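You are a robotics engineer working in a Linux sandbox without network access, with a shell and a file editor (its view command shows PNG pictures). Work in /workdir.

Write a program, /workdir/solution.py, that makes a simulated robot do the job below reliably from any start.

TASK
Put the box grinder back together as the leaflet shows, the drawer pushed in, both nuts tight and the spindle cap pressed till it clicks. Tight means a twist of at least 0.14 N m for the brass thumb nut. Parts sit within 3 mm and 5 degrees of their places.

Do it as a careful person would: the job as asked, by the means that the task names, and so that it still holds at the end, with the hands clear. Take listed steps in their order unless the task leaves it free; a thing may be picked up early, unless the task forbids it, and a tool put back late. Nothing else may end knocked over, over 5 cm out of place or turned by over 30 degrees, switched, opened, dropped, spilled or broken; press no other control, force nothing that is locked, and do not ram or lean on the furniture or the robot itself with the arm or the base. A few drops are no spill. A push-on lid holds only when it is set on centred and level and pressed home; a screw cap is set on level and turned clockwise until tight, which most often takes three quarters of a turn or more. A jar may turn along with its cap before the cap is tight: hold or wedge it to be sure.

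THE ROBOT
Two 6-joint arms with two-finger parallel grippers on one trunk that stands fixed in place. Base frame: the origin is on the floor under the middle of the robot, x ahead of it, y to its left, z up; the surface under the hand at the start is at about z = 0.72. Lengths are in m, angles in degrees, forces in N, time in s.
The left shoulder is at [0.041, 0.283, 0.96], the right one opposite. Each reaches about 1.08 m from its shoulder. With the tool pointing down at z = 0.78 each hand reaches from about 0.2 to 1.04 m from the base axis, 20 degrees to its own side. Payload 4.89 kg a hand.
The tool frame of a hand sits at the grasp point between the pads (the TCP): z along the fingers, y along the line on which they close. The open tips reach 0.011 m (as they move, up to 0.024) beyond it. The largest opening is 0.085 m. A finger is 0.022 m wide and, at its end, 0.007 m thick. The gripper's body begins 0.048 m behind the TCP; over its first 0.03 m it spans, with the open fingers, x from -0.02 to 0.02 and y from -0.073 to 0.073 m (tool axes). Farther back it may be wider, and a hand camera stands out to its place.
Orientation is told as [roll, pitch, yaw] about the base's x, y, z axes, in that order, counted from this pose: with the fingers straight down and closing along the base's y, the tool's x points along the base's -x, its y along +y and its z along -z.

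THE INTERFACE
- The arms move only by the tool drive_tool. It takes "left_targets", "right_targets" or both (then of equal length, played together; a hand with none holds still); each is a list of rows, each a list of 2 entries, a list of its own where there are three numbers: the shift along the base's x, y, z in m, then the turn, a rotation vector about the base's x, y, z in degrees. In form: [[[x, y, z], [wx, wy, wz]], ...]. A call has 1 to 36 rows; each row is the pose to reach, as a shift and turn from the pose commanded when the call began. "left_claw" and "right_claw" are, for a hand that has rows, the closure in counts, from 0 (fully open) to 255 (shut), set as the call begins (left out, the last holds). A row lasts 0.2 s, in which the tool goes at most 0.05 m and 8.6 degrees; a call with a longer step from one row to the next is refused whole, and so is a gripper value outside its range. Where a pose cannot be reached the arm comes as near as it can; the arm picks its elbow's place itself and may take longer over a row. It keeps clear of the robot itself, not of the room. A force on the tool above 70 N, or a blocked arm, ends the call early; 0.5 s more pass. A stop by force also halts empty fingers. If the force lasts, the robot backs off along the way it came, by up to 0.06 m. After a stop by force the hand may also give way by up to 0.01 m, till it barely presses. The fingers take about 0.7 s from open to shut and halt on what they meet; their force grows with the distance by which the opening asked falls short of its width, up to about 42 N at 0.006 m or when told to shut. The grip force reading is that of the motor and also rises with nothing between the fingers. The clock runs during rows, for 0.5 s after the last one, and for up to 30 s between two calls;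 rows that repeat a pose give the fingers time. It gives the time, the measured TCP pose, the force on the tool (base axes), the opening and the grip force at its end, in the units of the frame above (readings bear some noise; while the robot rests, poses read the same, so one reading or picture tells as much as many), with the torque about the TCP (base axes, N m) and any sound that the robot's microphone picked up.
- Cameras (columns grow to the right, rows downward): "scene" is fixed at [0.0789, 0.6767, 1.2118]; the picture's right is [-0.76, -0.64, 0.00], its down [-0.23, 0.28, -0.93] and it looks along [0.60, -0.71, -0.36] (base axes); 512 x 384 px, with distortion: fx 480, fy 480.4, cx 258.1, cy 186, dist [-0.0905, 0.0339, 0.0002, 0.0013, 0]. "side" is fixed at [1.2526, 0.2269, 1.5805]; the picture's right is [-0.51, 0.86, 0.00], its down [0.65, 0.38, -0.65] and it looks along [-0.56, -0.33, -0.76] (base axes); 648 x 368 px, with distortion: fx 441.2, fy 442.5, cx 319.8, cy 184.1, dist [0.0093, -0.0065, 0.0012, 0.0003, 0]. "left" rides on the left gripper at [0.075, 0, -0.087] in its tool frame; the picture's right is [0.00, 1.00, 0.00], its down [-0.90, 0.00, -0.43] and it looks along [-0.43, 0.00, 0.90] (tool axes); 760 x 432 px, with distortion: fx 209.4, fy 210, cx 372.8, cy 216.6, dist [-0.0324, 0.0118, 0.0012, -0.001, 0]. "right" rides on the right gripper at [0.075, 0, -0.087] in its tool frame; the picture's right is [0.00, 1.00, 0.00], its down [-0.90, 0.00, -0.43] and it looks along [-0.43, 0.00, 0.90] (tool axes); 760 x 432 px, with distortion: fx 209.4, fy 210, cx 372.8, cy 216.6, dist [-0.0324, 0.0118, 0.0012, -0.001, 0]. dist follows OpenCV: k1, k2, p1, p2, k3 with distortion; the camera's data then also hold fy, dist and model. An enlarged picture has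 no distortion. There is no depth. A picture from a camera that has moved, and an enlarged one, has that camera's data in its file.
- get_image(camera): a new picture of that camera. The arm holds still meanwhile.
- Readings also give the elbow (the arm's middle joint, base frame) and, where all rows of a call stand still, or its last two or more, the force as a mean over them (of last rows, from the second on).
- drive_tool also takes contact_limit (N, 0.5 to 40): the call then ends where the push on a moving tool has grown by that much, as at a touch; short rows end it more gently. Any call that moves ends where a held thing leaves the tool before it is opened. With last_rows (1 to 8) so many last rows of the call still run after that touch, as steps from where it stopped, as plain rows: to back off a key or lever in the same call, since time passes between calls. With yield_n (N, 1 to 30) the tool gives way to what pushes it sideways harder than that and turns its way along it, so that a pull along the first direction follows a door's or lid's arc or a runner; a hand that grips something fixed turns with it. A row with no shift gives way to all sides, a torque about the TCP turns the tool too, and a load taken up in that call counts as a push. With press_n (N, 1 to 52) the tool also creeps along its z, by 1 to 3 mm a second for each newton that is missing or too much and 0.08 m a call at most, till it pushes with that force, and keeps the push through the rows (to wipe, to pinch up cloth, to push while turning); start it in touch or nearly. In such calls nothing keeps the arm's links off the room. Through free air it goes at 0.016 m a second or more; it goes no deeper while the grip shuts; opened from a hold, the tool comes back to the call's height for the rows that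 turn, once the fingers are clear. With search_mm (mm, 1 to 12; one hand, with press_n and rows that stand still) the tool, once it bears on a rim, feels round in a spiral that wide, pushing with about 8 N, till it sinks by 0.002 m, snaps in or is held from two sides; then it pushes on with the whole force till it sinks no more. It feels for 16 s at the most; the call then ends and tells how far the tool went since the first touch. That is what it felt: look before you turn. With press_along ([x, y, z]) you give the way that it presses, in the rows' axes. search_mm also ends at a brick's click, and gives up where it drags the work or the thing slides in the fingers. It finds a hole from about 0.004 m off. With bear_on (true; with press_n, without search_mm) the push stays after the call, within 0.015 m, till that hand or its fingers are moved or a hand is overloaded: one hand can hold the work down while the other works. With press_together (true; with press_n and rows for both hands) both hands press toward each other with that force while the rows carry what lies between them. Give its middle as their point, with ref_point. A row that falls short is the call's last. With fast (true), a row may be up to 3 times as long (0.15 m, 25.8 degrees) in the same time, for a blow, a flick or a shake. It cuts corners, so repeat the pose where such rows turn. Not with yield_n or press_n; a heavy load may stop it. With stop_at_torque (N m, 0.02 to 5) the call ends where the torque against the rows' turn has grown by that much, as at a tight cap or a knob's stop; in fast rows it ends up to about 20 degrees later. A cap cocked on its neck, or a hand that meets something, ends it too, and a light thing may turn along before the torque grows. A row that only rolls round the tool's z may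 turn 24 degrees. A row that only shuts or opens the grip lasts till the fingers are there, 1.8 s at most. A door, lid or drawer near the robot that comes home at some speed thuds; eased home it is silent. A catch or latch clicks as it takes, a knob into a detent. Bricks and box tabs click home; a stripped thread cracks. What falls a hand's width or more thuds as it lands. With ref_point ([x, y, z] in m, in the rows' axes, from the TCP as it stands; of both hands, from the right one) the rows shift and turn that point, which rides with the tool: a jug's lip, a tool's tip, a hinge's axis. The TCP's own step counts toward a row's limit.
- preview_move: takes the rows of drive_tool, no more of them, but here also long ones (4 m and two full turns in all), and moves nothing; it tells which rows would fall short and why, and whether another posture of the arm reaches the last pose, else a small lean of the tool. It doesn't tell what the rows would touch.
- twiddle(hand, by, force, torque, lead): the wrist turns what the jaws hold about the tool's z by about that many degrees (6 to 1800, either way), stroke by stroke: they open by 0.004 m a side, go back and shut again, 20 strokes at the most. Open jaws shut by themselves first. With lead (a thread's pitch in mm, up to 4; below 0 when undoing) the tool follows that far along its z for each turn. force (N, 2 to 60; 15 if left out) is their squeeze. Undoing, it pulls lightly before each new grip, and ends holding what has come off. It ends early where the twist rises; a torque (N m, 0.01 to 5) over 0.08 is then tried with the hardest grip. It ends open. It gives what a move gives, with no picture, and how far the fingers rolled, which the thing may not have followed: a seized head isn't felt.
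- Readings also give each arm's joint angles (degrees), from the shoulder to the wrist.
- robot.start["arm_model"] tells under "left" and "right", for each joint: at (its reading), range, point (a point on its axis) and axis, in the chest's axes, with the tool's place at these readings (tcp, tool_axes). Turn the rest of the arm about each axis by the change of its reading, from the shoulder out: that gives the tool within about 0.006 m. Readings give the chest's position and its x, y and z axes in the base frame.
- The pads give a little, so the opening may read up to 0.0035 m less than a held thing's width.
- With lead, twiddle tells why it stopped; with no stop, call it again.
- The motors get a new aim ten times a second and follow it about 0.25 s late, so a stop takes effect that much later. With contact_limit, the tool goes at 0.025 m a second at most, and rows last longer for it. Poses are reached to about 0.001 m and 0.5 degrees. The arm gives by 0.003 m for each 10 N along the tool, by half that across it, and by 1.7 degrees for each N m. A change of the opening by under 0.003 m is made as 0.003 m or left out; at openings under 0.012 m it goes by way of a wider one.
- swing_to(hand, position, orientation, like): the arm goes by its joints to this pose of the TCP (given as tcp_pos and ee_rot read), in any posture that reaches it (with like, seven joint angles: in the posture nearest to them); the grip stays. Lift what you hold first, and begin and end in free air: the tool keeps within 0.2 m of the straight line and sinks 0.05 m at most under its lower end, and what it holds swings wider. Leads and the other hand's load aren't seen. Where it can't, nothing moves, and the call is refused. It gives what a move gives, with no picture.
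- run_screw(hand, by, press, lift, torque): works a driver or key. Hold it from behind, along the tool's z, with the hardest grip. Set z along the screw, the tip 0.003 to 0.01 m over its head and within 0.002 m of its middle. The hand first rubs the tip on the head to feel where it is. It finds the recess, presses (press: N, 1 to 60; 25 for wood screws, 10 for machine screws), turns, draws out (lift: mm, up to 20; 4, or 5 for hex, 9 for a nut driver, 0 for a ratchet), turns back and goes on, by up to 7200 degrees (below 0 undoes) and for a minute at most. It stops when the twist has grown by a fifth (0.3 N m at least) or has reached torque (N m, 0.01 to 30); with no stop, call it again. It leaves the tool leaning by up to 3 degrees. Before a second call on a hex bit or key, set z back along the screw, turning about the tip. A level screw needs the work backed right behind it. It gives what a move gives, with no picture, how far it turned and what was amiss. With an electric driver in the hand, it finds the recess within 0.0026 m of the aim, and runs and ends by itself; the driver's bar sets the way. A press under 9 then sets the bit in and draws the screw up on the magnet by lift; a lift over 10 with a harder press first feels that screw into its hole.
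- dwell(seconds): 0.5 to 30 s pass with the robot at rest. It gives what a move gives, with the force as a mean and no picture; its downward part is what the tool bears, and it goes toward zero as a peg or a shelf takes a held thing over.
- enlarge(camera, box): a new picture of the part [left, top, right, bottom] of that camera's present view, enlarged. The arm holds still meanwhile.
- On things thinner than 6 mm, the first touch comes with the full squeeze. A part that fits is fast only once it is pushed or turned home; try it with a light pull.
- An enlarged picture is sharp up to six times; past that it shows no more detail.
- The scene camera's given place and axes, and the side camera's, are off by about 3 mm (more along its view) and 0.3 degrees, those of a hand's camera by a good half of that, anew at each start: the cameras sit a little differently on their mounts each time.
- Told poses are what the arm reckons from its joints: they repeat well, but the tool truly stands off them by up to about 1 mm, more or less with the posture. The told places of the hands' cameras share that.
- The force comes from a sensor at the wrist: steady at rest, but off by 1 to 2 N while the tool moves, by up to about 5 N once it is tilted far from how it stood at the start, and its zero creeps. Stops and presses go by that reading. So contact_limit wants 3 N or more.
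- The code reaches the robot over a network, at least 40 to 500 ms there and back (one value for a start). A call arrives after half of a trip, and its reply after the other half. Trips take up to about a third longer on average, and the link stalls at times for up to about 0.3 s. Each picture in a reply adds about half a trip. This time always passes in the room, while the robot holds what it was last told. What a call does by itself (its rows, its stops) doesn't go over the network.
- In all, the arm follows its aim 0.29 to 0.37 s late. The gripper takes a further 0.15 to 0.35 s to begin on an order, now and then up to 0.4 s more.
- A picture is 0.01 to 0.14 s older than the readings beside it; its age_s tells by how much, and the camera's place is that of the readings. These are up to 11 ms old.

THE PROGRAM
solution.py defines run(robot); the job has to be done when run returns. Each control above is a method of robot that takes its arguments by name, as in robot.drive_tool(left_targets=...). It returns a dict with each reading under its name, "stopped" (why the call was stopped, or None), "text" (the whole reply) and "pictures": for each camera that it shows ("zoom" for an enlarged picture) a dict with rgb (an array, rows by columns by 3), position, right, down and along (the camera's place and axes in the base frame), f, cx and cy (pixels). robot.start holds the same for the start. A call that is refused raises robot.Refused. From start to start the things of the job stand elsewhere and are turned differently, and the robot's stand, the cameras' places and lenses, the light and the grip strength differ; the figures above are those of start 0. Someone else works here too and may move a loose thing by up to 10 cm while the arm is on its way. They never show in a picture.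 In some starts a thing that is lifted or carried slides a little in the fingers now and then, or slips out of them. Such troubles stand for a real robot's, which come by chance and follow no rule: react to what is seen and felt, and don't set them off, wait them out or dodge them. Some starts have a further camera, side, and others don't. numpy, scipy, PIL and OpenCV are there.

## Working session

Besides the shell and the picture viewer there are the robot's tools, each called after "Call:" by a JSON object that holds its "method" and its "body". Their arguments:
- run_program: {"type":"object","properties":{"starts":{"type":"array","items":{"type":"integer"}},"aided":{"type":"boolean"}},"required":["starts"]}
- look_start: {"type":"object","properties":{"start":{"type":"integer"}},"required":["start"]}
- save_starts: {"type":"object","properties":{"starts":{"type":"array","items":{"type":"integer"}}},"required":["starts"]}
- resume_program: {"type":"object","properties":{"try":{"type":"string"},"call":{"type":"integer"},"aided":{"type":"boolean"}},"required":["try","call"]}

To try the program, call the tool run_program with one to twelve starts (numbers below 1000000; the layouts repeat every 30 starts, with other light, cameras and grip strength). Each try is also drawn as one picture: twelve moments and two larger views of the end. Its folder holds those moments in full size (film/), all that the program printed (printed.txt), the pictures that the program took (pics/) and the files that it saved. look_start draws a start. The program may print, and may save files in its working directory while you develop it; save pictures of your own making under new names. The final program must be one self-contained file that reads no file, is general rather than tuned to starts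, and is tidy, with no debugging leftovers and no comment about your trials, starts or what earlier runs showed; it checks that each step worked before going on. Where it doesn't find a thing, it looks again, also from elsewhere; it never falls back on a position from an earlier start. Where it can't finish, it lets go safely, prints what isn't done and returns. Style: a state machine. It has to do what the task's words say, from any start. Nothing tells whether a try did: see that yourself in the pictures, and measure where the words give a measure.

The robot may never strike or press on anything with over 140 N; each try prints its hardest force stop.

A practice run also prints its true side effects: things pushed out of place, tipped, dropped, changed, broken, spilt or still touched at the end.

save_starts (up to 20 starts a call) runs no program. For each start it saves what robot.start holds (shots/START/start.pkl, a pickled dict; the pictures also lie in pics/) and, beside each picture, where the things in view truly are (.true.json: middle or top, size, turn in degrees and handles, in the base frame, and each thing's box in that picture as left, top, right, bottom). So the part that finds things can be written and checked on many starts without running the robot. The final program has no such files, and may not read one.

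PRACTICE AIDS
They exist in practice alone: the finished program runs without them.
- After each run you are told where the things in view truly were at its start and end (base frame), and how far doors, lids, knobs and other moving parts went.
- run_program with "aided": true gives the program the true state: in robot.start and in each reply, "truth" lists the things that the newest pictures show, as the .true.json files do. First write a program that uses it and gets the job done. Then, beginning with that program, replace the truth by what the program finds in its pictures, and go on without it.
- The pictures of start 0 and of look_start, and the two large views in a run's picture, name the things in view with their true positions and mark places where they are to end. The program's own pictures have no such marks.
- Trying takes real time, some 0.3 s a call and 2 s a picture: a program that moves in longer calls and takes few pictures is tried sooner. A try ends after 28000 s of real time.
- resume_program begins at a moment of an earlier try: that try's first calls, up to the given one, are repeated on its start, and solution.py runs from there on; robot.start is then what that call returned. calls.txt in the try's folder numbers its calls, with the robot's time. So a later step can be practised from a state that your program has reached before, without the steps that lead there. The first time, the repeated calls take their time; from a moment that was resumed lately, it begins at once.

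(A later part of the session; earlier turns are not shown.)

```bash
cd /workdir && wc -l src/*.py && cat src/g_look.py
```

```text
   318 src/a_geom.py
   167 src/b_models.py
   175 src/c_vision.py
   193 src/d_arm.py
   187 src/e_world.py
   202 src/f_find.py
   272 src/g_look.py
   315 src/h_plan.py
   391 src/i_job.py
  2220 total


# ---------------------------------------------------------------- looking around

SURE = dict(box=.5, hopper=.5, nut=.5, drawer=.55, spindle=.9, crank=.75, ring=.7, cap=.8, stand=.7)
CONFIRMED = collections.defaultdict(lambda: .55, cap=.33)     # the merit that a thing needs in close views
NO_DOUBT, NO_SIGHTING = .15, (0, None)      # so much more merit than that ends a search
SEEN = collections.defaultdict(lambda: .56, hopper=.8, ring=.72, cap=.5)    # the share of its edges that has to show
TURNABLE = ('ring', 'hopper', 'crank')      # parts that may roll round their upright axis, and look different then


class Lookout:
    """Takes the cameras to where they see the things, and keeps the world up to date."""

    def __init__(self, robot, world, arms):
        self.robot, self.world, self.arms = robot, world, arms
        self.finder = Finder(world)
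        self.surveys = 0
        self.visits = collections.Counter()

    def park(self, arm):
        if np.linalg.norm((arm.pose - arm.parking)[:3, 3]) > .01:
            travel(self.world, arm, arm.parking)

    def use(self, arm):
        """Get the other arm out of the way."""
        self.park(self.arms[arm is self.arms[0]])
        return arm

    def nearest_arm(self, point):
        return min(self.arms, key=lambda arm: (not arm.held, np.linalg.norm(point - arm.base)))

    # ------------------------------------------------------------ from high above

    def sweep(self):
        """Overlapping pictures of the whole work area, each time from somewhat different places."""
        dx, dy = [(0, 0), (.04, -.08), (-.05, .08)][self.surveys % 3]
        self.surveys += 1
        columns, views = [(.34, -.14), (.10, -.40)], {arm: [] for arm in self.arms}
        for row, (x, pitch) in enumerate([(.6, 0), (.76, 0), (.91, -12)]):
            for ys in columns[::(-1) ** row]:
                paths = [next(filter(None, (arm.line(arm.aim, pose((x + dx - back, y + dy, 1.04), turn(pitch * Y) @ DOWN))
                                            for back in np.arange(0, .3, .02)))) for arm, y in zip(self.arms, ys)]
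                n = max(map(len, paths)) + 1
                reply = self.robot.drive_tool(**{arm.name + '_targets': arm.rows((path + path[-1:] * n)[:n])
                                                 for arm, path in zip(self.arms, paths)})
                for arm in self.arms:
                    arm.read(reply)
                    arm.aim = arm.pose
                    views[arm].append(arm.picture(apply(arm.pose @ arm.mount, [[0, -.92, 1], [0, .1, 1]])))
        for arm, taken in views.items():
            arm.tint = tint_of(taken)
            for view in taken:
                view.tint = arm.tint
        return [view for taken in views.values() for view in taken]

    def survey(self):
        """Look for everything that has no known place; tells what is still missing."""
        world = self.world
        for arm in self.arms:
            if self.surveys:
                self.park(arm)
            else:
                arm.calibrate()
        views = self.sweep()
        if world.board is None and not self.finder.surroundings(views):
            return ['work board']
        missing = [thing for thing in world.things.values() if thing.placing is None and thing.kind in SURE]
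        for thing in missing:
            for merit, T in self.finder.candidates(thing, views, world.board[:3, 3], .56)[:1]:
                thing.pose = T if merit > SURE[thing.kind] else None
        for thing in missing:
            if thing.pose is None and thing.kind != 'stand':
                thing.pose = self.examine(thing, self.finder.candidates(thing, views, world.board[:3, 3], .56, 8)[:4])[1]
        return [thing.name for thing in missing if thing.pose is None and thing.kind != 'stand']

    # ------------------------------------------------------------ from close by

    def view_from(self, arm, point, radius, toward, things):
        """A picture of a place from about the given direction; None if the camera can't get there."""
        room, home = Room(self.world), unit((arm.base - point) * [1, 1, 0])
        solids = self.world.solids(things)
        attitudes = sorted(itertools.product((0, -15, -30, -45), (0, 25, -25, 50, -50, 80, -80, 120, -120)),
                           key=lambda entry: abs(entry[1]) / 2 - entry[0])
        for scale, back in sorted(itertools.product((1, 1.25, 1.6), (0, .25, .5, .9, -.25)), key=lambda e: e[0] + abs(e[1])):
            distance = scale * (.19 + .8 * radius)
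            eye = point + distance * unit(unit(toward) + back * home)
            if any(shape.hides(apply(inv(T), [point + .009 * unit(eye - point)]), apply(inv(T), eye))[0] for shape, T in solids):
                continue
            for pitch, yaw in attitudes:
                R = turn((.6 * arm.bearing(point) + yaw) * Z) @ turn(pitch * Y) @ DOWN
                ray = R.T @ (point - eye)
                T = pose(eye - R @ arm.mount[:3, 3], R)
                if radius / distance - .56 < ray[0] / ray[2] < .3 and abs(ray[1]) < .75 * ray[2] and room.gap(arm, T, arm.width) > .022:
                    if room.route(arm, T, arm.width) is not None:
                        travel(self.world, arm, T)
                        return arm.picture_of(point, radius)
        return None

    def either_side(self, arm, point, ahead, thing):
        """Two level directions about square to this one, the hand's side first. They differ from one look at a thing to the next."""
        side = turn((90, 55, 125)[self.visits[thing] % 3] * Z) @ unit(ahead * [1, 1, 0])
        self.visits[thing] += 1
        return np.copysign(1, side @ (arm.pose[:3, 3] - point)) * np.array([side, -side])

    def close_views(self, arm, point, radius, thing):
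        """Two pictures of a place, from either side."""
        sides = self.either_side(arm, point, point - arm.base, thing)
        return [view for side in sides if (view := self.view_from(arm, point, radius, Z + .38 * side, [thing]))]

    def close_look(self, thing, T, spread=.2):
        """Look closely for a thing, within some share of its size from a pose. Gives the merit that it has to spare, and its pose."""
        thing.pose, shape = T, thing.shape
        point, spread = thing.middle, spread * shape.radius + .006
        views = self.close_views(self.use(self.nearest_arm(point)), point, shape.radius + spread / 2 + .008, thing)
        merit, T = self.finder.search(thing, views, point, spread)
        if angle(T[:3, 2], Z) < 4 and abs(self.world.off_board(point)) > .3 * shape.radius:
            T = turned(T, turn_between(T[:3, 2], Z), point)
            T = fit(shape, T, views, (1, 1, 1, .2, .2, 2), 1.5, self.world.solids([thing]))
        return merit - CONFIRMED[thing.kind] + .03 * sum(other.host is thing for other in self.world.things.values()), T

    def examine(self, thing, candidates):
        """The best of close looks at some candidates; the first will do that leaves no doubt."""
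        best = NO_SIGHTING
        for _, T in candidates:
            if best[0] <= NO_DOUBT:
                best = max(best, self.close_look(thing, T, .5), key=first)
        return best

    def look_around(self, thing, places, radius):
        """Look for a thing around some places that lie one above the other."""
        views = self.close_views(self.use(self.nearest_arm(places[0])), places[0], radius, thing)
        thing.pose = None
        found = [c for place in places for c in self.finder.candidates(thing, views, place, 1.5 * radius) if c[0] > .3]
        return self.examine(thing, sorted(found, key=first, reverse=True)[:2])

    def sightings(self, thing):
        """Looks for a thing where it was last known, then around there, then by turns on the box and everywhere."""
        box = self.world['box']
        if thing.pose is not None:
            yield self.close_look(thing, thing.pose)
            yield self.look_around(thing, [thing.middle * [1, 1, 0] + (self.world.table + .02) * Z], .13)
        for _ in range(3):
            if thing is not box:
                levels = (BOX_TOP, HOPPER_RIM) if self.world['hopper'].done else (BOX_TOP,)
                yield self.look_around(thing, [apply(box.pose, (level + 1) * MM * Z) for level in levels], .09)
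            thing.pose = None
            yield NO_SIGHTING if thing.name in self.survey() else self.close_look(thing, thing.pose)

    def locate(self, thing):
        """Find a thing and measure it. A doubtful sighting counts only when there is no better one anywhere."""
        best = NO_SIGHTING
        for stage, sighting in enumerate(self.sightings(thing)):
            best = max(best, sighting, key=first)
            if best[0] > NO_DOUBT * (stage < 3):
                break
        thing.pose = best[1]
        if thing.pose is None:
            raise Lost(f'the {thing.name} was not found')
        if thing.kind == 'box':
            self.find_doorway()

    def find_doorway(self):
        """Turn the box's pose so that its opening is on the right side."""
        box, drawer, shown = self.world['box'], self.world['drawer'], []
        poses = [box.pose, box.pose @ pose(R=turn(180 * Z))]
        for T in poses:
            box.pose, face = T, apply(T, np.array([0, -82 if drawer.host is box else -62, 25]) * MM)
            view = self.view_from(self.use(self.nearest_arm(box.middle)), face, .06, Z - .85 * T[:3, 1], [box, drawer])
            sign, others = ((drawer.shape, drawer.pose), [drawer]) if drawer.host is box else ((SHAPES['doorway'], T), [])
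            support = edge_support(*sign, view, self.world.solids(others)) if view else []
            shown.append(np.mean(support) if len(support) > 20 else .45)
        box.pose = poses[int(np.argmax(shown))]

    def sight_box(self, arm, R):
        """Measure the box with the tool turned to R, from where most of it shows past the held thing."""
        box, outlooks = self.world['box'], []
        top, room = apply(box.pose, BOX_TOP * MM * Z), Room(self.world)
        for height, along, across in itertools.product((.17, .21, .26), np.arange(-.08, .2, .02), (0, -.05, .05)):
            eye = top + height * Z + (along * R[:, 0] + across * R[:, 1]) * [1, 1, 0]
            T = pose(eye - R @ arm.mount[:3, 3], R)
            held = (arm.held.shape, T @ arm.held.placing)
            if min(room.gap(arm, T, arm.width), room.gap_to(*held), self.world.headroom(*held)) > .02:
                shown = arm.view(arm.lens, T).edge_points(box.shape, box.pose, self.world.solids([box]), 200)[0]
                outlooks.append((len(shown) / np.sqrt(np.linalg.norm(eye - top)), T))
        for _, T in sorted(outlooks, key=first, reverse=True)[:2]:
            travel(self.world, arm, T)
            if self.recheck(arm, box):
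                return True
        return False

    def views_on_box(self, thing, spot, radius, toward):
        """Two pictures of a spot of a part on the box, from either side of a direction. The box is measured on the way."""
        box, arm, views = self.world['box'], self.use(self.nearest_arm(thing.middle)), []
        on_axis = [self.world['spindle'], self.world['cap']]
        for _ in range(2):
            point, ahead = apply(thing.pose, spot), box.pose[:3, :3] @ toward
            for side in self.either_side(arm, point, ahead if toward[:2].any() else point - arm.base, thing):
                view = self.view_from(arm, point, radius, ahead + .5 * side, [thing] + on_axis)
                if view and self.recheck(arm, box):
                    views.append(view)
            if views:
                break
            self.locate(box)
        return views

    def inspect(self, thing):
        """Measure a part that is somewhere on its way into its seat; tells whether it shows there."""
        seat, shape = SEATS[thing.kind], thing.shape
        spot, toward = (np.array([0, -.04, .025]), Z - .85 * Y) if thing.kind == 'drawer' else (shape.middle, Z)
        views = self.views_on_box(thing, spot, shape.radius + .015, toward)
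        home = shifted(thing.placing, seat.way * ((np.array(seat.places[0]) * MM - thing.placing[:3, 3]) @ seat.way))
        guesses = [self.world['box'].pose @ shifted(home, -out * MM * seat.way) @ pose(R=turn(yaw * Z))
                   for out in range(0, seat.entry + 3, 3) for yaw in (range(-24, 25, 4) if thing.kind in TURNABLE else (0,))]
        return self.refit(thing, guesses, views, (2, 2, 2, 2, 2, 3), 3)

    def find_square(self):
        """Measure where the spindle's top stands in the box, and how its square is turned."""
        spindle, shape = self.world['spindle'], SHAPES['square']
        views = self.views_on_box(spindle, shape.middle, .016, Z)
        guesses = [spindle.pose @ pose(1.3 * MM * way, turn(yaw * Z)) for yaw in range(0, 90, 15) for way in (0 * X, X, Y, -X, -Y)]
        if not self.refit(spindle, guesses, views, (1, 1, .5, .3, .3, 6), 1.5, shape):
            raise Trouble("the spindle's square does not show")

    def find_crank(self):
        """Measure which way the crank on the spindle points."""
        crank = self.world['crank']
        views = self.views_on_box(crank, .01 * Z, .085, Z)
        guesses = [crank.pose @ pose(R=turn(yaw * Z)) for yaw in range(0, 360, 3)]
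        if not self.refit(crank, guesses, views, (1, 1, 1, 1, 1, 3), 3):
            raise Trouble('the crank does not show on the spindle')

    def refit(self, thing, guesses, views, doubt, reach, shape=None):
        """Take over the pose that suits the pictures best, starting from some guesses; tells whether the thing shows there."""
        shape, others = shape or thing.shape, self.world.solids([thing])
        fits = [fit(shape, T, views, doubt, reach, others, wobble=.1 if len(views) > 1 else .02) for T in guesses]
        return self.accept(thing, *max(((agreement(shape, T, views, others), T) for T in fits), key=first))

    @staticmethod
    def accept(thing, share, T):
        if share >= SEEN[thing.kind]:
            thing.pose = T
        return share >= SEEN[thing.kind]

    # ------------------------------------------------------------ from where the hand stands

    def recheck(self, arm, thing, doubt=(1, 1, .5, .25, .25, 1.5)):
        view = arm.picture_of(thing.middle, thing.shape.radius + .006)
        return self.refit(thing, [thing.pose], [view], doubt, 2 * max(doubt[:3]) + 1)

    def check_grip(self, arm):
        """Measure how the held thing sits between the pads; tells whether it shows there."""
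        thing = arm.held
        view, others = arm.picture_of(thing.middle, thing.shape.radius + .008), self.world.solids([thing])
        view.solids = view.solids[:1]
        closing = arm.pose[:3, 1]
        across = unit(np.cross(Z, closing))
        pads = pose(apply(arm.pose, (tip_reach(arm.width) - .005) * Z), np.stack([across, closing, np.cross(across, closing)], 1))

        def fitted(T, doubt=(.6, .3, .4, .5, 1, 1)):
            T = fit(thing.shape, T, [view], doubt, 2.5, others, pads[:3, :3], .02)
            return agreement(thing.shape, T, [view], others), T

        def better(known, changed):
            return changed if changed[0] > known[0] + .035 else known

        loose = (1.2, .4, 3, 1, 5, 1.5)
        best = better(fitted(thing.pose), fitted(self.finder.slid(thing, view, pads), loose))
        if thing.kind in TURNABLE:
            rolled = [turned(T, turn(a * T[:3, 2]), pads[:3, 3]) for T in (thing.pose, best[1]) for a in range(-30, 31, 3)]
            best = better(best, fitted(max(map(fitted, rolled), key=first)[1]))
        return self.accept(thing, *best)
```

```bash
cd /workdir && cat src/i_job.py
```

```text
# ---------------------------------------------------------------- the job

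ORDER = ('drawer', 'ring', 'spindle', 'hopper', 'first nut', 'second nut', 'crank', 'cap')
FASTENED = ('drawer', 'nut', 'cap')     # parts that need more than being set in their places
MOST_EFFORTS = 14       # picks and troubles with any one part
PITCH = 1.0             # of the studs' thread, mm
RING_NUDGE = MM * np.array([-.4, .3, 0])      # where the collar's bore lies from where the hand's camera sees it, in the tool frame
NUT_TORQUE = .2
NUT_LOOSE = .026        # the opening at which the fingers go round a nut, clear of the hopper
State = enum.Enum('State', 'SURVEY CHOOSE PICK CARRY SET_DOWN INSERT FASTEN VERIFY ALIGN INSPECT RECOVER GIVE_UP FINISH END')


class Job:
    """A state machine: each state is a method that returns the next state, or raises Trouble."""

    def __init__(self, robot):
        self.robot, self.world = robot, World()
        self.arms = [Arm(robot, 'left'), Arm(robot, 'right')]
        self.lookout = Lookout(robot, self.world, self.arms)
        self.planner = Planner(self.world, self.arms)
        self.box = self.world['box']
        self.arm, self.thing, self.goal = self.arms[0], None, None
        self.clear = None       # while the hand is among things, the free pose that it came from
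        self.failed = None      # the state in which the last trouble came up
        self.efforts = collections.Counter()
        self.shunned = []       # holds that did not work, each with the place where the part then was
        self.mishaps = 0        # with the present grip
        self.aligned = False    # the crank has been seen to point the way that the leaflet shows

    def run(self):
        state = State.SURVEY
        while state is not State.END:
            try:
                state = getattr(self, state.name.lower())()
            except (Trouble, self.robot.Refused) as trouble:
                print(f'{state.name.lower()}: {trouble}')
                self.efforts[self.thing] += 1
                hopeless = isinstance(trouble, Lost) or self.efforts[self.thing] > MOST_EFFORTS
                last_steps = {State.GIVE_UP: State.FINISH, State.FINISH: State.END}
                self.failed, state = state, last_steps.get(state, State.GIVE_UP if hopeless else State.RECOVER)

    # ------------------------------------------------------------ states

    def survey(self):
        """Find the work board and all the parts."""
        for _ in range(3):
            missing = self.lookout.survey()
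            if not missing:
                self.lookout.locate(self.box)
                self.world.level_by(self.box.pose[:3, 3])
                return State.CHOOSE
        raise Lost('not found: ' + ', '.join(missing))

    def choose(self):
        """Settle on the next part, or on the box if that stands badly, and measure where it is."""
        thing = next((self.world[name] for name in ORDER if not self.world[name].done), None)
        if thing is None:
            return State.INSPECT if self.aligned else State.ALIGN
        self.thing = thing
        if self.efforts[thing] > MOST_EFFORTS:
            return State.GIVE_UP
        if thing.host is self.box and thing.kind in FASTENED:
            return State.FASTEN
        if thing.kind == 'crank' and thing.host is None:
            self.lookout.find_square()
        if thing.host is None:
            self.lookout.locate(thing)
        if self.efforts[self.box] < 5 and self.planner.box_should_move():
            self.thing = self.box
            self.lookout.locate(self.box)
        return State.PICK

    def pick(self):
        thing = self.thing
        self.efforts[thing] += 1
        shunned = [(arm, i) for arm, i, place in self.shunned if np.linalg.norm(place - thing.middle) < .008]
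        arm, i, thing.pose = self.planner.plan_pick(thing, shunned)
        self.shunned.append((arm, i, thing.middle))
        self.arm, hold = self.lookout.use(arm), holds_of(thing.kind)[i]
        self.approach(thing.pose @ hold.tool @ pose(-APPROACH * Z), opening_for(hold.width))
        if not self.lookout.recheck(arm, thing):
            raise Trouble(f'the {thing.name} is no longer where it was')
        grasp = thing.pose @ hold.tool
        self.go(grasp @ pose(-.025 * Z))
        self.go(grasp, contact_limit=6)
        miss = apply(inv(grasp), arm.pose[:3, 3]) * [1, 0, 1]
        arm.set_opening(0)
        if abs(arm.width - hold.width + .0015) > .003:
            raise Trouble(f'the fingers did not close on the {thing.name}')
        self.shunned.pop()
        lift = .01 if thing is self.box else SEATS[thing.kind].lead * MM if thing.host else LIFT
        arm.held, thing.host, thing.placing = thing, arm, shifted(inv(hold.tool), -miss)
        self.clear, self.mishaps = shifted(arm.aim, lift * Z), 0
        self.go(self.clear, contact_limit=25 if thing is self.box else 8)
        self.clear = None
        return State.CARRY

    def carry(self):
        """Bring the held part to its place on the box if the grip allows that, else to where it can be gripped anew."""
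        arm = self.arm
        self.goal = self.planner.plan_place(arm, self.lookout.check_grip(arm) and self.mishaps < 3)
        if self.goal.host and not self.lookout.sight_box(arm, self.tool_for(self.goal.pose())[:3, :3]):
            self.lookout.locate(self.box)
            raise Trouble('the box was no longer where it had been')
        self.approach(self.tool_for(self.goal.pose(1)))
        return State.INSERT if self.goal.host else State.SET_DOWN

    def set_down(self):
        arm, thing = self.arm, self.thing
        self.lookout.check_grip(arm)
        self.lower(self.world.headroom(thing.shape, thing.pose))
        if thing is self.box:
            self.lookout.locate(thing)
        return State.CHOOSE

    def insert(self):
        arm, thing = self.arm, self.thing
        self.lookout.recheck(arm, self.box, (.4, .4, .3, .15, .15, .3))
        if not self.mind_grip():
            raise Trouble(f'the {thing.name} does not show between the fingers')
        self.clear, arm.heard_click = self.tool_for(self.goal.pose(1)), False
        if not (self.slide_in() if thing.kind == 'drawer' else self.sink_in()):
            raise Trouble(f'the {thing.name} does not go in')
        if thing.kind != 'nut':
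            self.let_go(self.box)
            thing.placing[2, 3] = max(thing.placing[2, 3], self.goal.placing[2, 3])
        return State.FASTEN if thing.kind in FASTENED else State.VERIFY

    def fasten(self):
        dict(drawer=self.push_drawer, nut=self.tighten_nut, cap=self.press_cap)[self.thing.kind]()
        return State.VERIFY

    def verify(self):
        """See that the part sits in its place."""
        arm, thing, lookout = self.arm, self.thing, self.lookout
        plain = thing.kind not in FASTENED and lookout.recheck(arm, self.box) and lookout.recheck(arm, thing) and sits(thing)
        if not (plain or lookout.inspect(thing) or lookout.inspect(thing)):
            thing.attach(None)
            raise Trouble(f'the {thing.name} does not show on the box')
        if not sits(thing) or thing.kind in FASTENED and not thing.fast:
            raise Trouble(f'the {thing.name} is not yet home')
        thing.done = True
        return State.CHOOSE

    def align(self):
        """Turn the crank till it points the way that the leaflet shows."""
        self.thing = crank = self.world['crank']
        self.lookout.find_crank()
        off = heading(crank.placing[:3, 0])
        self.aligned = abs(off) < 2.5
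        if not self.aligned:
            self.efforts[crank] += 1
            self.lead_crank(np.clip(-off, -70, 70))
        return State.CHOOSE if self.efforts[crank] <= MOST_EFFORTS else State.GIVE_UP

    def inspect(self):
        """The drawer is the only part that nothing holds: see that it has stayed in."""
        self.thing = drawer = self.world['drawer']
        drawer.done = not self.lookout.inspect(drawer) or sits(drawer)
        return State.FINISH if drawer.done else State.CHOOSE

    def recover(self):
        """Get the hand free, and go on from how things now stand."""
        thing = self.thing
        self.withdraw()
        if thing is None:
            return State.SURVEY
        if self.box.pose is None:
            self.lookout.locate(self.box)
        if self.arm.held:
            self.mishaps += 1
            return State.CARRY
        if thing.host is None and self.failed is State.INSERT:
            thing.attach(self.box)
        if thing.host is self.box and self.failed in (State.PICK, State.INSERT, State.FASTEN):
            return State.VERIFY
        if thing.host is None and thing.pose is not None:
            thing.pose = self.world.resting(thing.shape, thing.pose)
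        return State.CHOOSE

    def give_up(self):
        """Put down whatever is held."""
        arm = self.arm
        self.withdraw()
        if arm.held:
            with contextlib.suppress(Trouble):
                self.approach(self.tool_for(self.planner.plan_place(arm, False).pose(1)))
        if arm.held:
            self.lower(self.world.headroom(arm.held.shape, arm.held.pose))
        return State.FINISH

    def finish(self):
        undone = [name for name in ORDER if not self.world[name].done] + ['the turn of the crank'] * (not self.aligned)
        print('not done: ' + ', '.join(undone) if undone else 'the grinder is together')
        for arm in self.arms:
            self.lookout.park(arm)
        return State.END

    # ------------------------------------------------------------ putting in

    def shortfall(self):
        """How far the held part still has to go into its seat, in mm."""
        return (self.goal.placing - inv(self.box.pose) @ self.thing.pose)[:3, 3] @ SEATS[self.thing.kind].way / MM

    def mind_grip(self):
        """Measure the grip once more; tells whether the part shows. One that has slid far needs a new plan."""
        thing = self.thing
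        planned = apply(thing.placing, thing.shape.hull)
        shows = self.lookout.check_grip(self.arm)
        if np.abs(apply(thing.placing, thing.shape.hull) - planned).max() > .002:
            raise Trouble(f'the {thing.name} has slid in the fingers')
        return shows

    def slide_in(self):
        """Bring the drawer up to the opening, try it a little to all sides if it butts, and let the walls guide it."""
        arm, seat, axes = self.arm, SEATS['drawer'], self.box.pose[:3, :3] * MM
        before = self.box.pose @ pose(MM * (seat.places[0] - (seat.entry + 4) * Y))
        self.go(self.tool_for(shifted(before, axes @ (1.5 * Z))), contact_limit=6)
        for side, up in ((0, 0), (.8, 0), (-.8, 0), (0, -.9), (0, .9), (1.4, -.6), (-1.4, -.6)):
            self.go(self.tool_for(shifted(before, axes @ [side, 0, up])), speed=.02)
            if not arm.move(shifted(arm.aim, axes @ (14 * Y)), speed=.005, contact_limit=4.5, yield_n=2):
                arm.move(shifted(arm.aim, axes @ (self.shortfall() * Y)), speed=.015, contact_limit=7, yield_n=2)
                return self.shortfall() < seat.short
            if side == 0:
                self.mind_grip()
        return False

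    def sink_in(self):
        """Lower the held part into its seat. Where it bears on a rim, try it a little to all sides, then feel round for the way in."""
        arm, seat, up = self.arm, SEATS[self.thing.kind], self.box.pose[:3, 2] * MM
        nudge, left = pose(RING_NUDGE * (self.thing.kind == 'ring')), seat.entry + 2
        shifts = [(size * MM * turn((way + 72 * size) * Z) @ X, 0) for size in (.6, 1.1) for way in range(0, 720, 144)]
        twists = [(0 * X, yaw) for yaw in (6, -6, 12, -12, 18, -18) if self.thing.kind == 'crank']
        for count, (shift, yaw) in enumerate([(0 * X, 0)] + shifts[:5] + twists + shifts[5:]):
            aim = shifted(self.tool_for(self.goal.pose() @ pose(R=turn(yaw * Z))) @ nudge, shift)
            self.go(shifted(aim, (left + 2) * up), contact_limit=8)
            arm.move(shifted(aim, -up), speed=.007, contact_limit=4)
            left = self.shortfall()
            if left <= seat.short:
                return True
            if count % 5 == 0:
                self.mind_grip()
        for force in (8, 12, 18):
            self.hold_still(press_n=force, search_mm=3, press_along=unit(-up).tolist())
            if self.shortfall() > seat.short:
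                arm.move(shifted(arm.aim, -(self.shortfall() + 1) * up), speed=.007, contact_limit=4)
            if self.shortfall() <= seat.short:
                return True
        return False

    # ------------------------------------------------------------ fastening

    def push_drawer(self):
        """Push on the knob with the shut fingers."""
        drawer = self.thing
        out = max(0, SEATS['drawer'].places[0][1] - drawer.placing[1, 3] / MM)
        touch = pose(MM * (SEATS['drawer'].places[0] + np.array([0, -KNOB_END - 11, 16])) + tip_reach(0) * Z)
        tool, = self.take_up([[touch @ pose(R=turn(yaw * Z) @ DOWN)] for yaw in (90, 270)], 0, MM * np.array([0, -out - 12, 50]))
        way = self.box.pose[:3, 1] * MM
        self.go(shifted(tool, -(out + 12) * way), contact_limit=5)
        self.go(shifted(tool, -4 * way), contact_limit=5)
        self.arm.move(shifted(tool, 2.5 * way), speed=.005, contact_limit=3)
        drawer.placing, drawer.fast = pose(np.array(SEATS['drawer'].places[0]) * MM), True
        self.go(shifted(tool, -10 * way))
        self.leave(shifted(tool, .07 * Z - 10 * way))
        self.arm.set_opening(OPEN)

    def tighten_nut(self):
        """Turn it down stroke by stroke, till two fresh grips in a row meet the torque."""
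        nut, hold, seat = self.thing, holds_of('nut')[0], SEATS['nut']
        if not self.arm.held:
            tools = [[pose(nut.placing[:3, 3], turn(yaw * Z)) @ hold.tool] for yaw in seat.yaws]
            self.go(*self.take_up(tools, opening_for(hold.width), APPROACH * Z), contact_limit=5)
        arm = self.arm
        nut.attach(self.box)
        arm.held = None
        yaw = heading((inv(self.box.pose) @ arm.aim @ inv(hold.tool))[:3, 0])
        nut.placing = pose(nut.placing[:3, 3], turn(yaw * Z))
        home, met = seat.places[0][2] * MM, 0
        start, end = self.planner.plan_sweep(arm, nut, shifted(nut.pose, (home - nut.placing[2, 3]) * Z) @ hold.tool, NUT_LOOSE)
        for _ in range(int(8 * 360 / (end - start))):
            arm.roll(nut.pose @ hold.tool, start, NUT_LOOSE)
            stopped = arm.roll(nut.pose @ hold.tool, end, 0, stop_at_torque=NUT_TORQUE)
            if abs(arm.width - hold.width) > .003:
                raise Trouble(f'the fingers did not close on the {nut.name}')
            met = met + 1 if 'torque' in (stopped or '') else 0
            nut.fast = met == 2
            if nut.fast:
                break
            nut.placing[2, 3] = max(home, nut.placing[2, 3] - PITCH * MM * (end - start) / 360)
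        arm.set_opening(NUT_LOOSE)
        self.leave(arm.aim @ pose(-APPROACH * Z))

    def press_cap(self):
        """Press on its top with the shut fingers."""
        cap = self.thing
        top = cap.placing[:3, 3] + CAP_HEIGHT * MM * Z + tip_reach(0) * Z
        tool, = self.take_up([[pose(top, turn(yaw * Z) @ DOWN)] for yaw in range(0, 360, 15)], 0, .03 * Z)
        arm = self.arm
        arm.move(tool, contact_limit=4)
        for rows, force in ((15, 40), (30, 52)):
            self.hold_still(rows, press_n=force)
            cap.fast = any(arm.heard_click for arm in self.arms)
            if cap.fast:
                break
        cap.placing[2, 3] = SEATS['cap'].places[0][2] * MM
        arm.move(shifted(arm.aim, .02 * Z), speed=.05)      # the arm has given under the push, so this falls short
        self.leave(shifted(tool, APPROACH * Z))
        arm.set_opening(OPEN)

    def lead_crank(self, swing):
        """Lead the knob round between loose fingers. Shutting them at the end sets it exactly."""
        crank = self.thing
        hub, width = crank.placing[:3, 3], GRIPS['crank'][1].width * MM
        level = pose(hub, turn(heading(crank.placing[:3, 0]) * Z))
        tools = [level @ hold.tool for hold in holds_of('crank') if hold.width == width and hold.cost < 3 and abs(hold.tool[1, 1]) > .99]
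        arcs = [[turned(tool, turn(a * Z), hub) for a in np.linspace(0, swing, int(abs(swing) / 5) + 2)] for tool in tools]
        arc = self.take_up(arcs, opening_for(width), APPROACH * Z)
        self.go(arc[0], contact_limit=5)
        self.clear = shifted(arc[-1], APPROACH * Z)
        if self.arm.follow(arc + arc[-1:], contact_limit=6):
            raise Trouble('the crank does not turn')
        self.arm.set_opening(width - .002)
        self.arm.set_opening(opening_for(width))
        crank.placing = turned(crank.placing, turn(swing * Z), hub)
        self.leave(self.clear)

    # ------------------------------------------------------------ small moves

    def tool_for(self, T):
        """The tool pose that has the held thing at T."""
        return T @ inv(self.arm.held.placing)

    def go(self, T, **options):
        stopped = self.arm.move(T, **options)
        if stopped:
            raise Trouble(f'the {self.arm.name} arm was stopped: {stopped}')

    def hold_still(self, rows=2, **options):
        return self.arm.follow([self.arm.aim] * rows, **options)

    def approach(self, T, opening=None):
        travel(self.world, self.arm, T, opening)
        self.clear = T

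    def leave(self, T):
        self.go(T, speed=.08)
        self.clear = None

    def take_up(self, paths, opening, away):
        """Bring a hand near the start of the handiest of some tool paths, given in the box's frame, and return that path."""
        arm, path = self.planner.plan_reach(self.arm, self.thing, paths, opening, away)
        self.arm = self.lookout.use(arm)
        self.approach(self.box.pose @ shifted(path[0], away), opening)
        return [self.box.pose @ T for T in path]

    def let_go(self, host):
        arm = self.arm
        arm.held.attach(host)
        arm.held = None
        arm.set_opening(opening_for(arm.width))
        self.leave(arm.aim @ pose(-APPROACH * Z))

    def lower(self, height):
        """Set the held thing down on what lies about this far below it."""
        arm, thing, start = self.arm, self.arm.held, self.arm.aim
        for width in (arm.width, opening_for(arm.width)):
            height = min(height, self.world.headroom(gripper_shape(round(width / MM)), start) - .002)
        if height < .005 or not arm.move(shifted(start, (.004 - height) * Z), contact_limit=4):
            arm.move(shifted(start, -(height + .002) * Z), speed=.005, contact_limit=3)
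        self.let_go(None)
        thing.pose = self.world.resting(thing.shape, thing.pose)

    def withdraw(self):
        """Take the hand straight back to where it was last free. A part that sticks is left where it is."""
        arm, clear = self.arm, self.clear
        self.clear = None
        if arm.held and clear is not None and arm.move(clear, contact_limit=25 if arm.held is self.box else 8):
            near_box = np.linalg.norm((arm.held.middle - self.box.middle)[:2]) < .1 and arm.held is not self.box
            self.let_go(self.box if near_box else None)
        elif not arm.held and clear is not None:
            arm.set_opening(opening_for(arm.width))
            arm.move(clear, contact_limit=8)
        if not arm.held:
            arm.set_opening(OPEN)


def run(robot):
    Job(robot).run()
```

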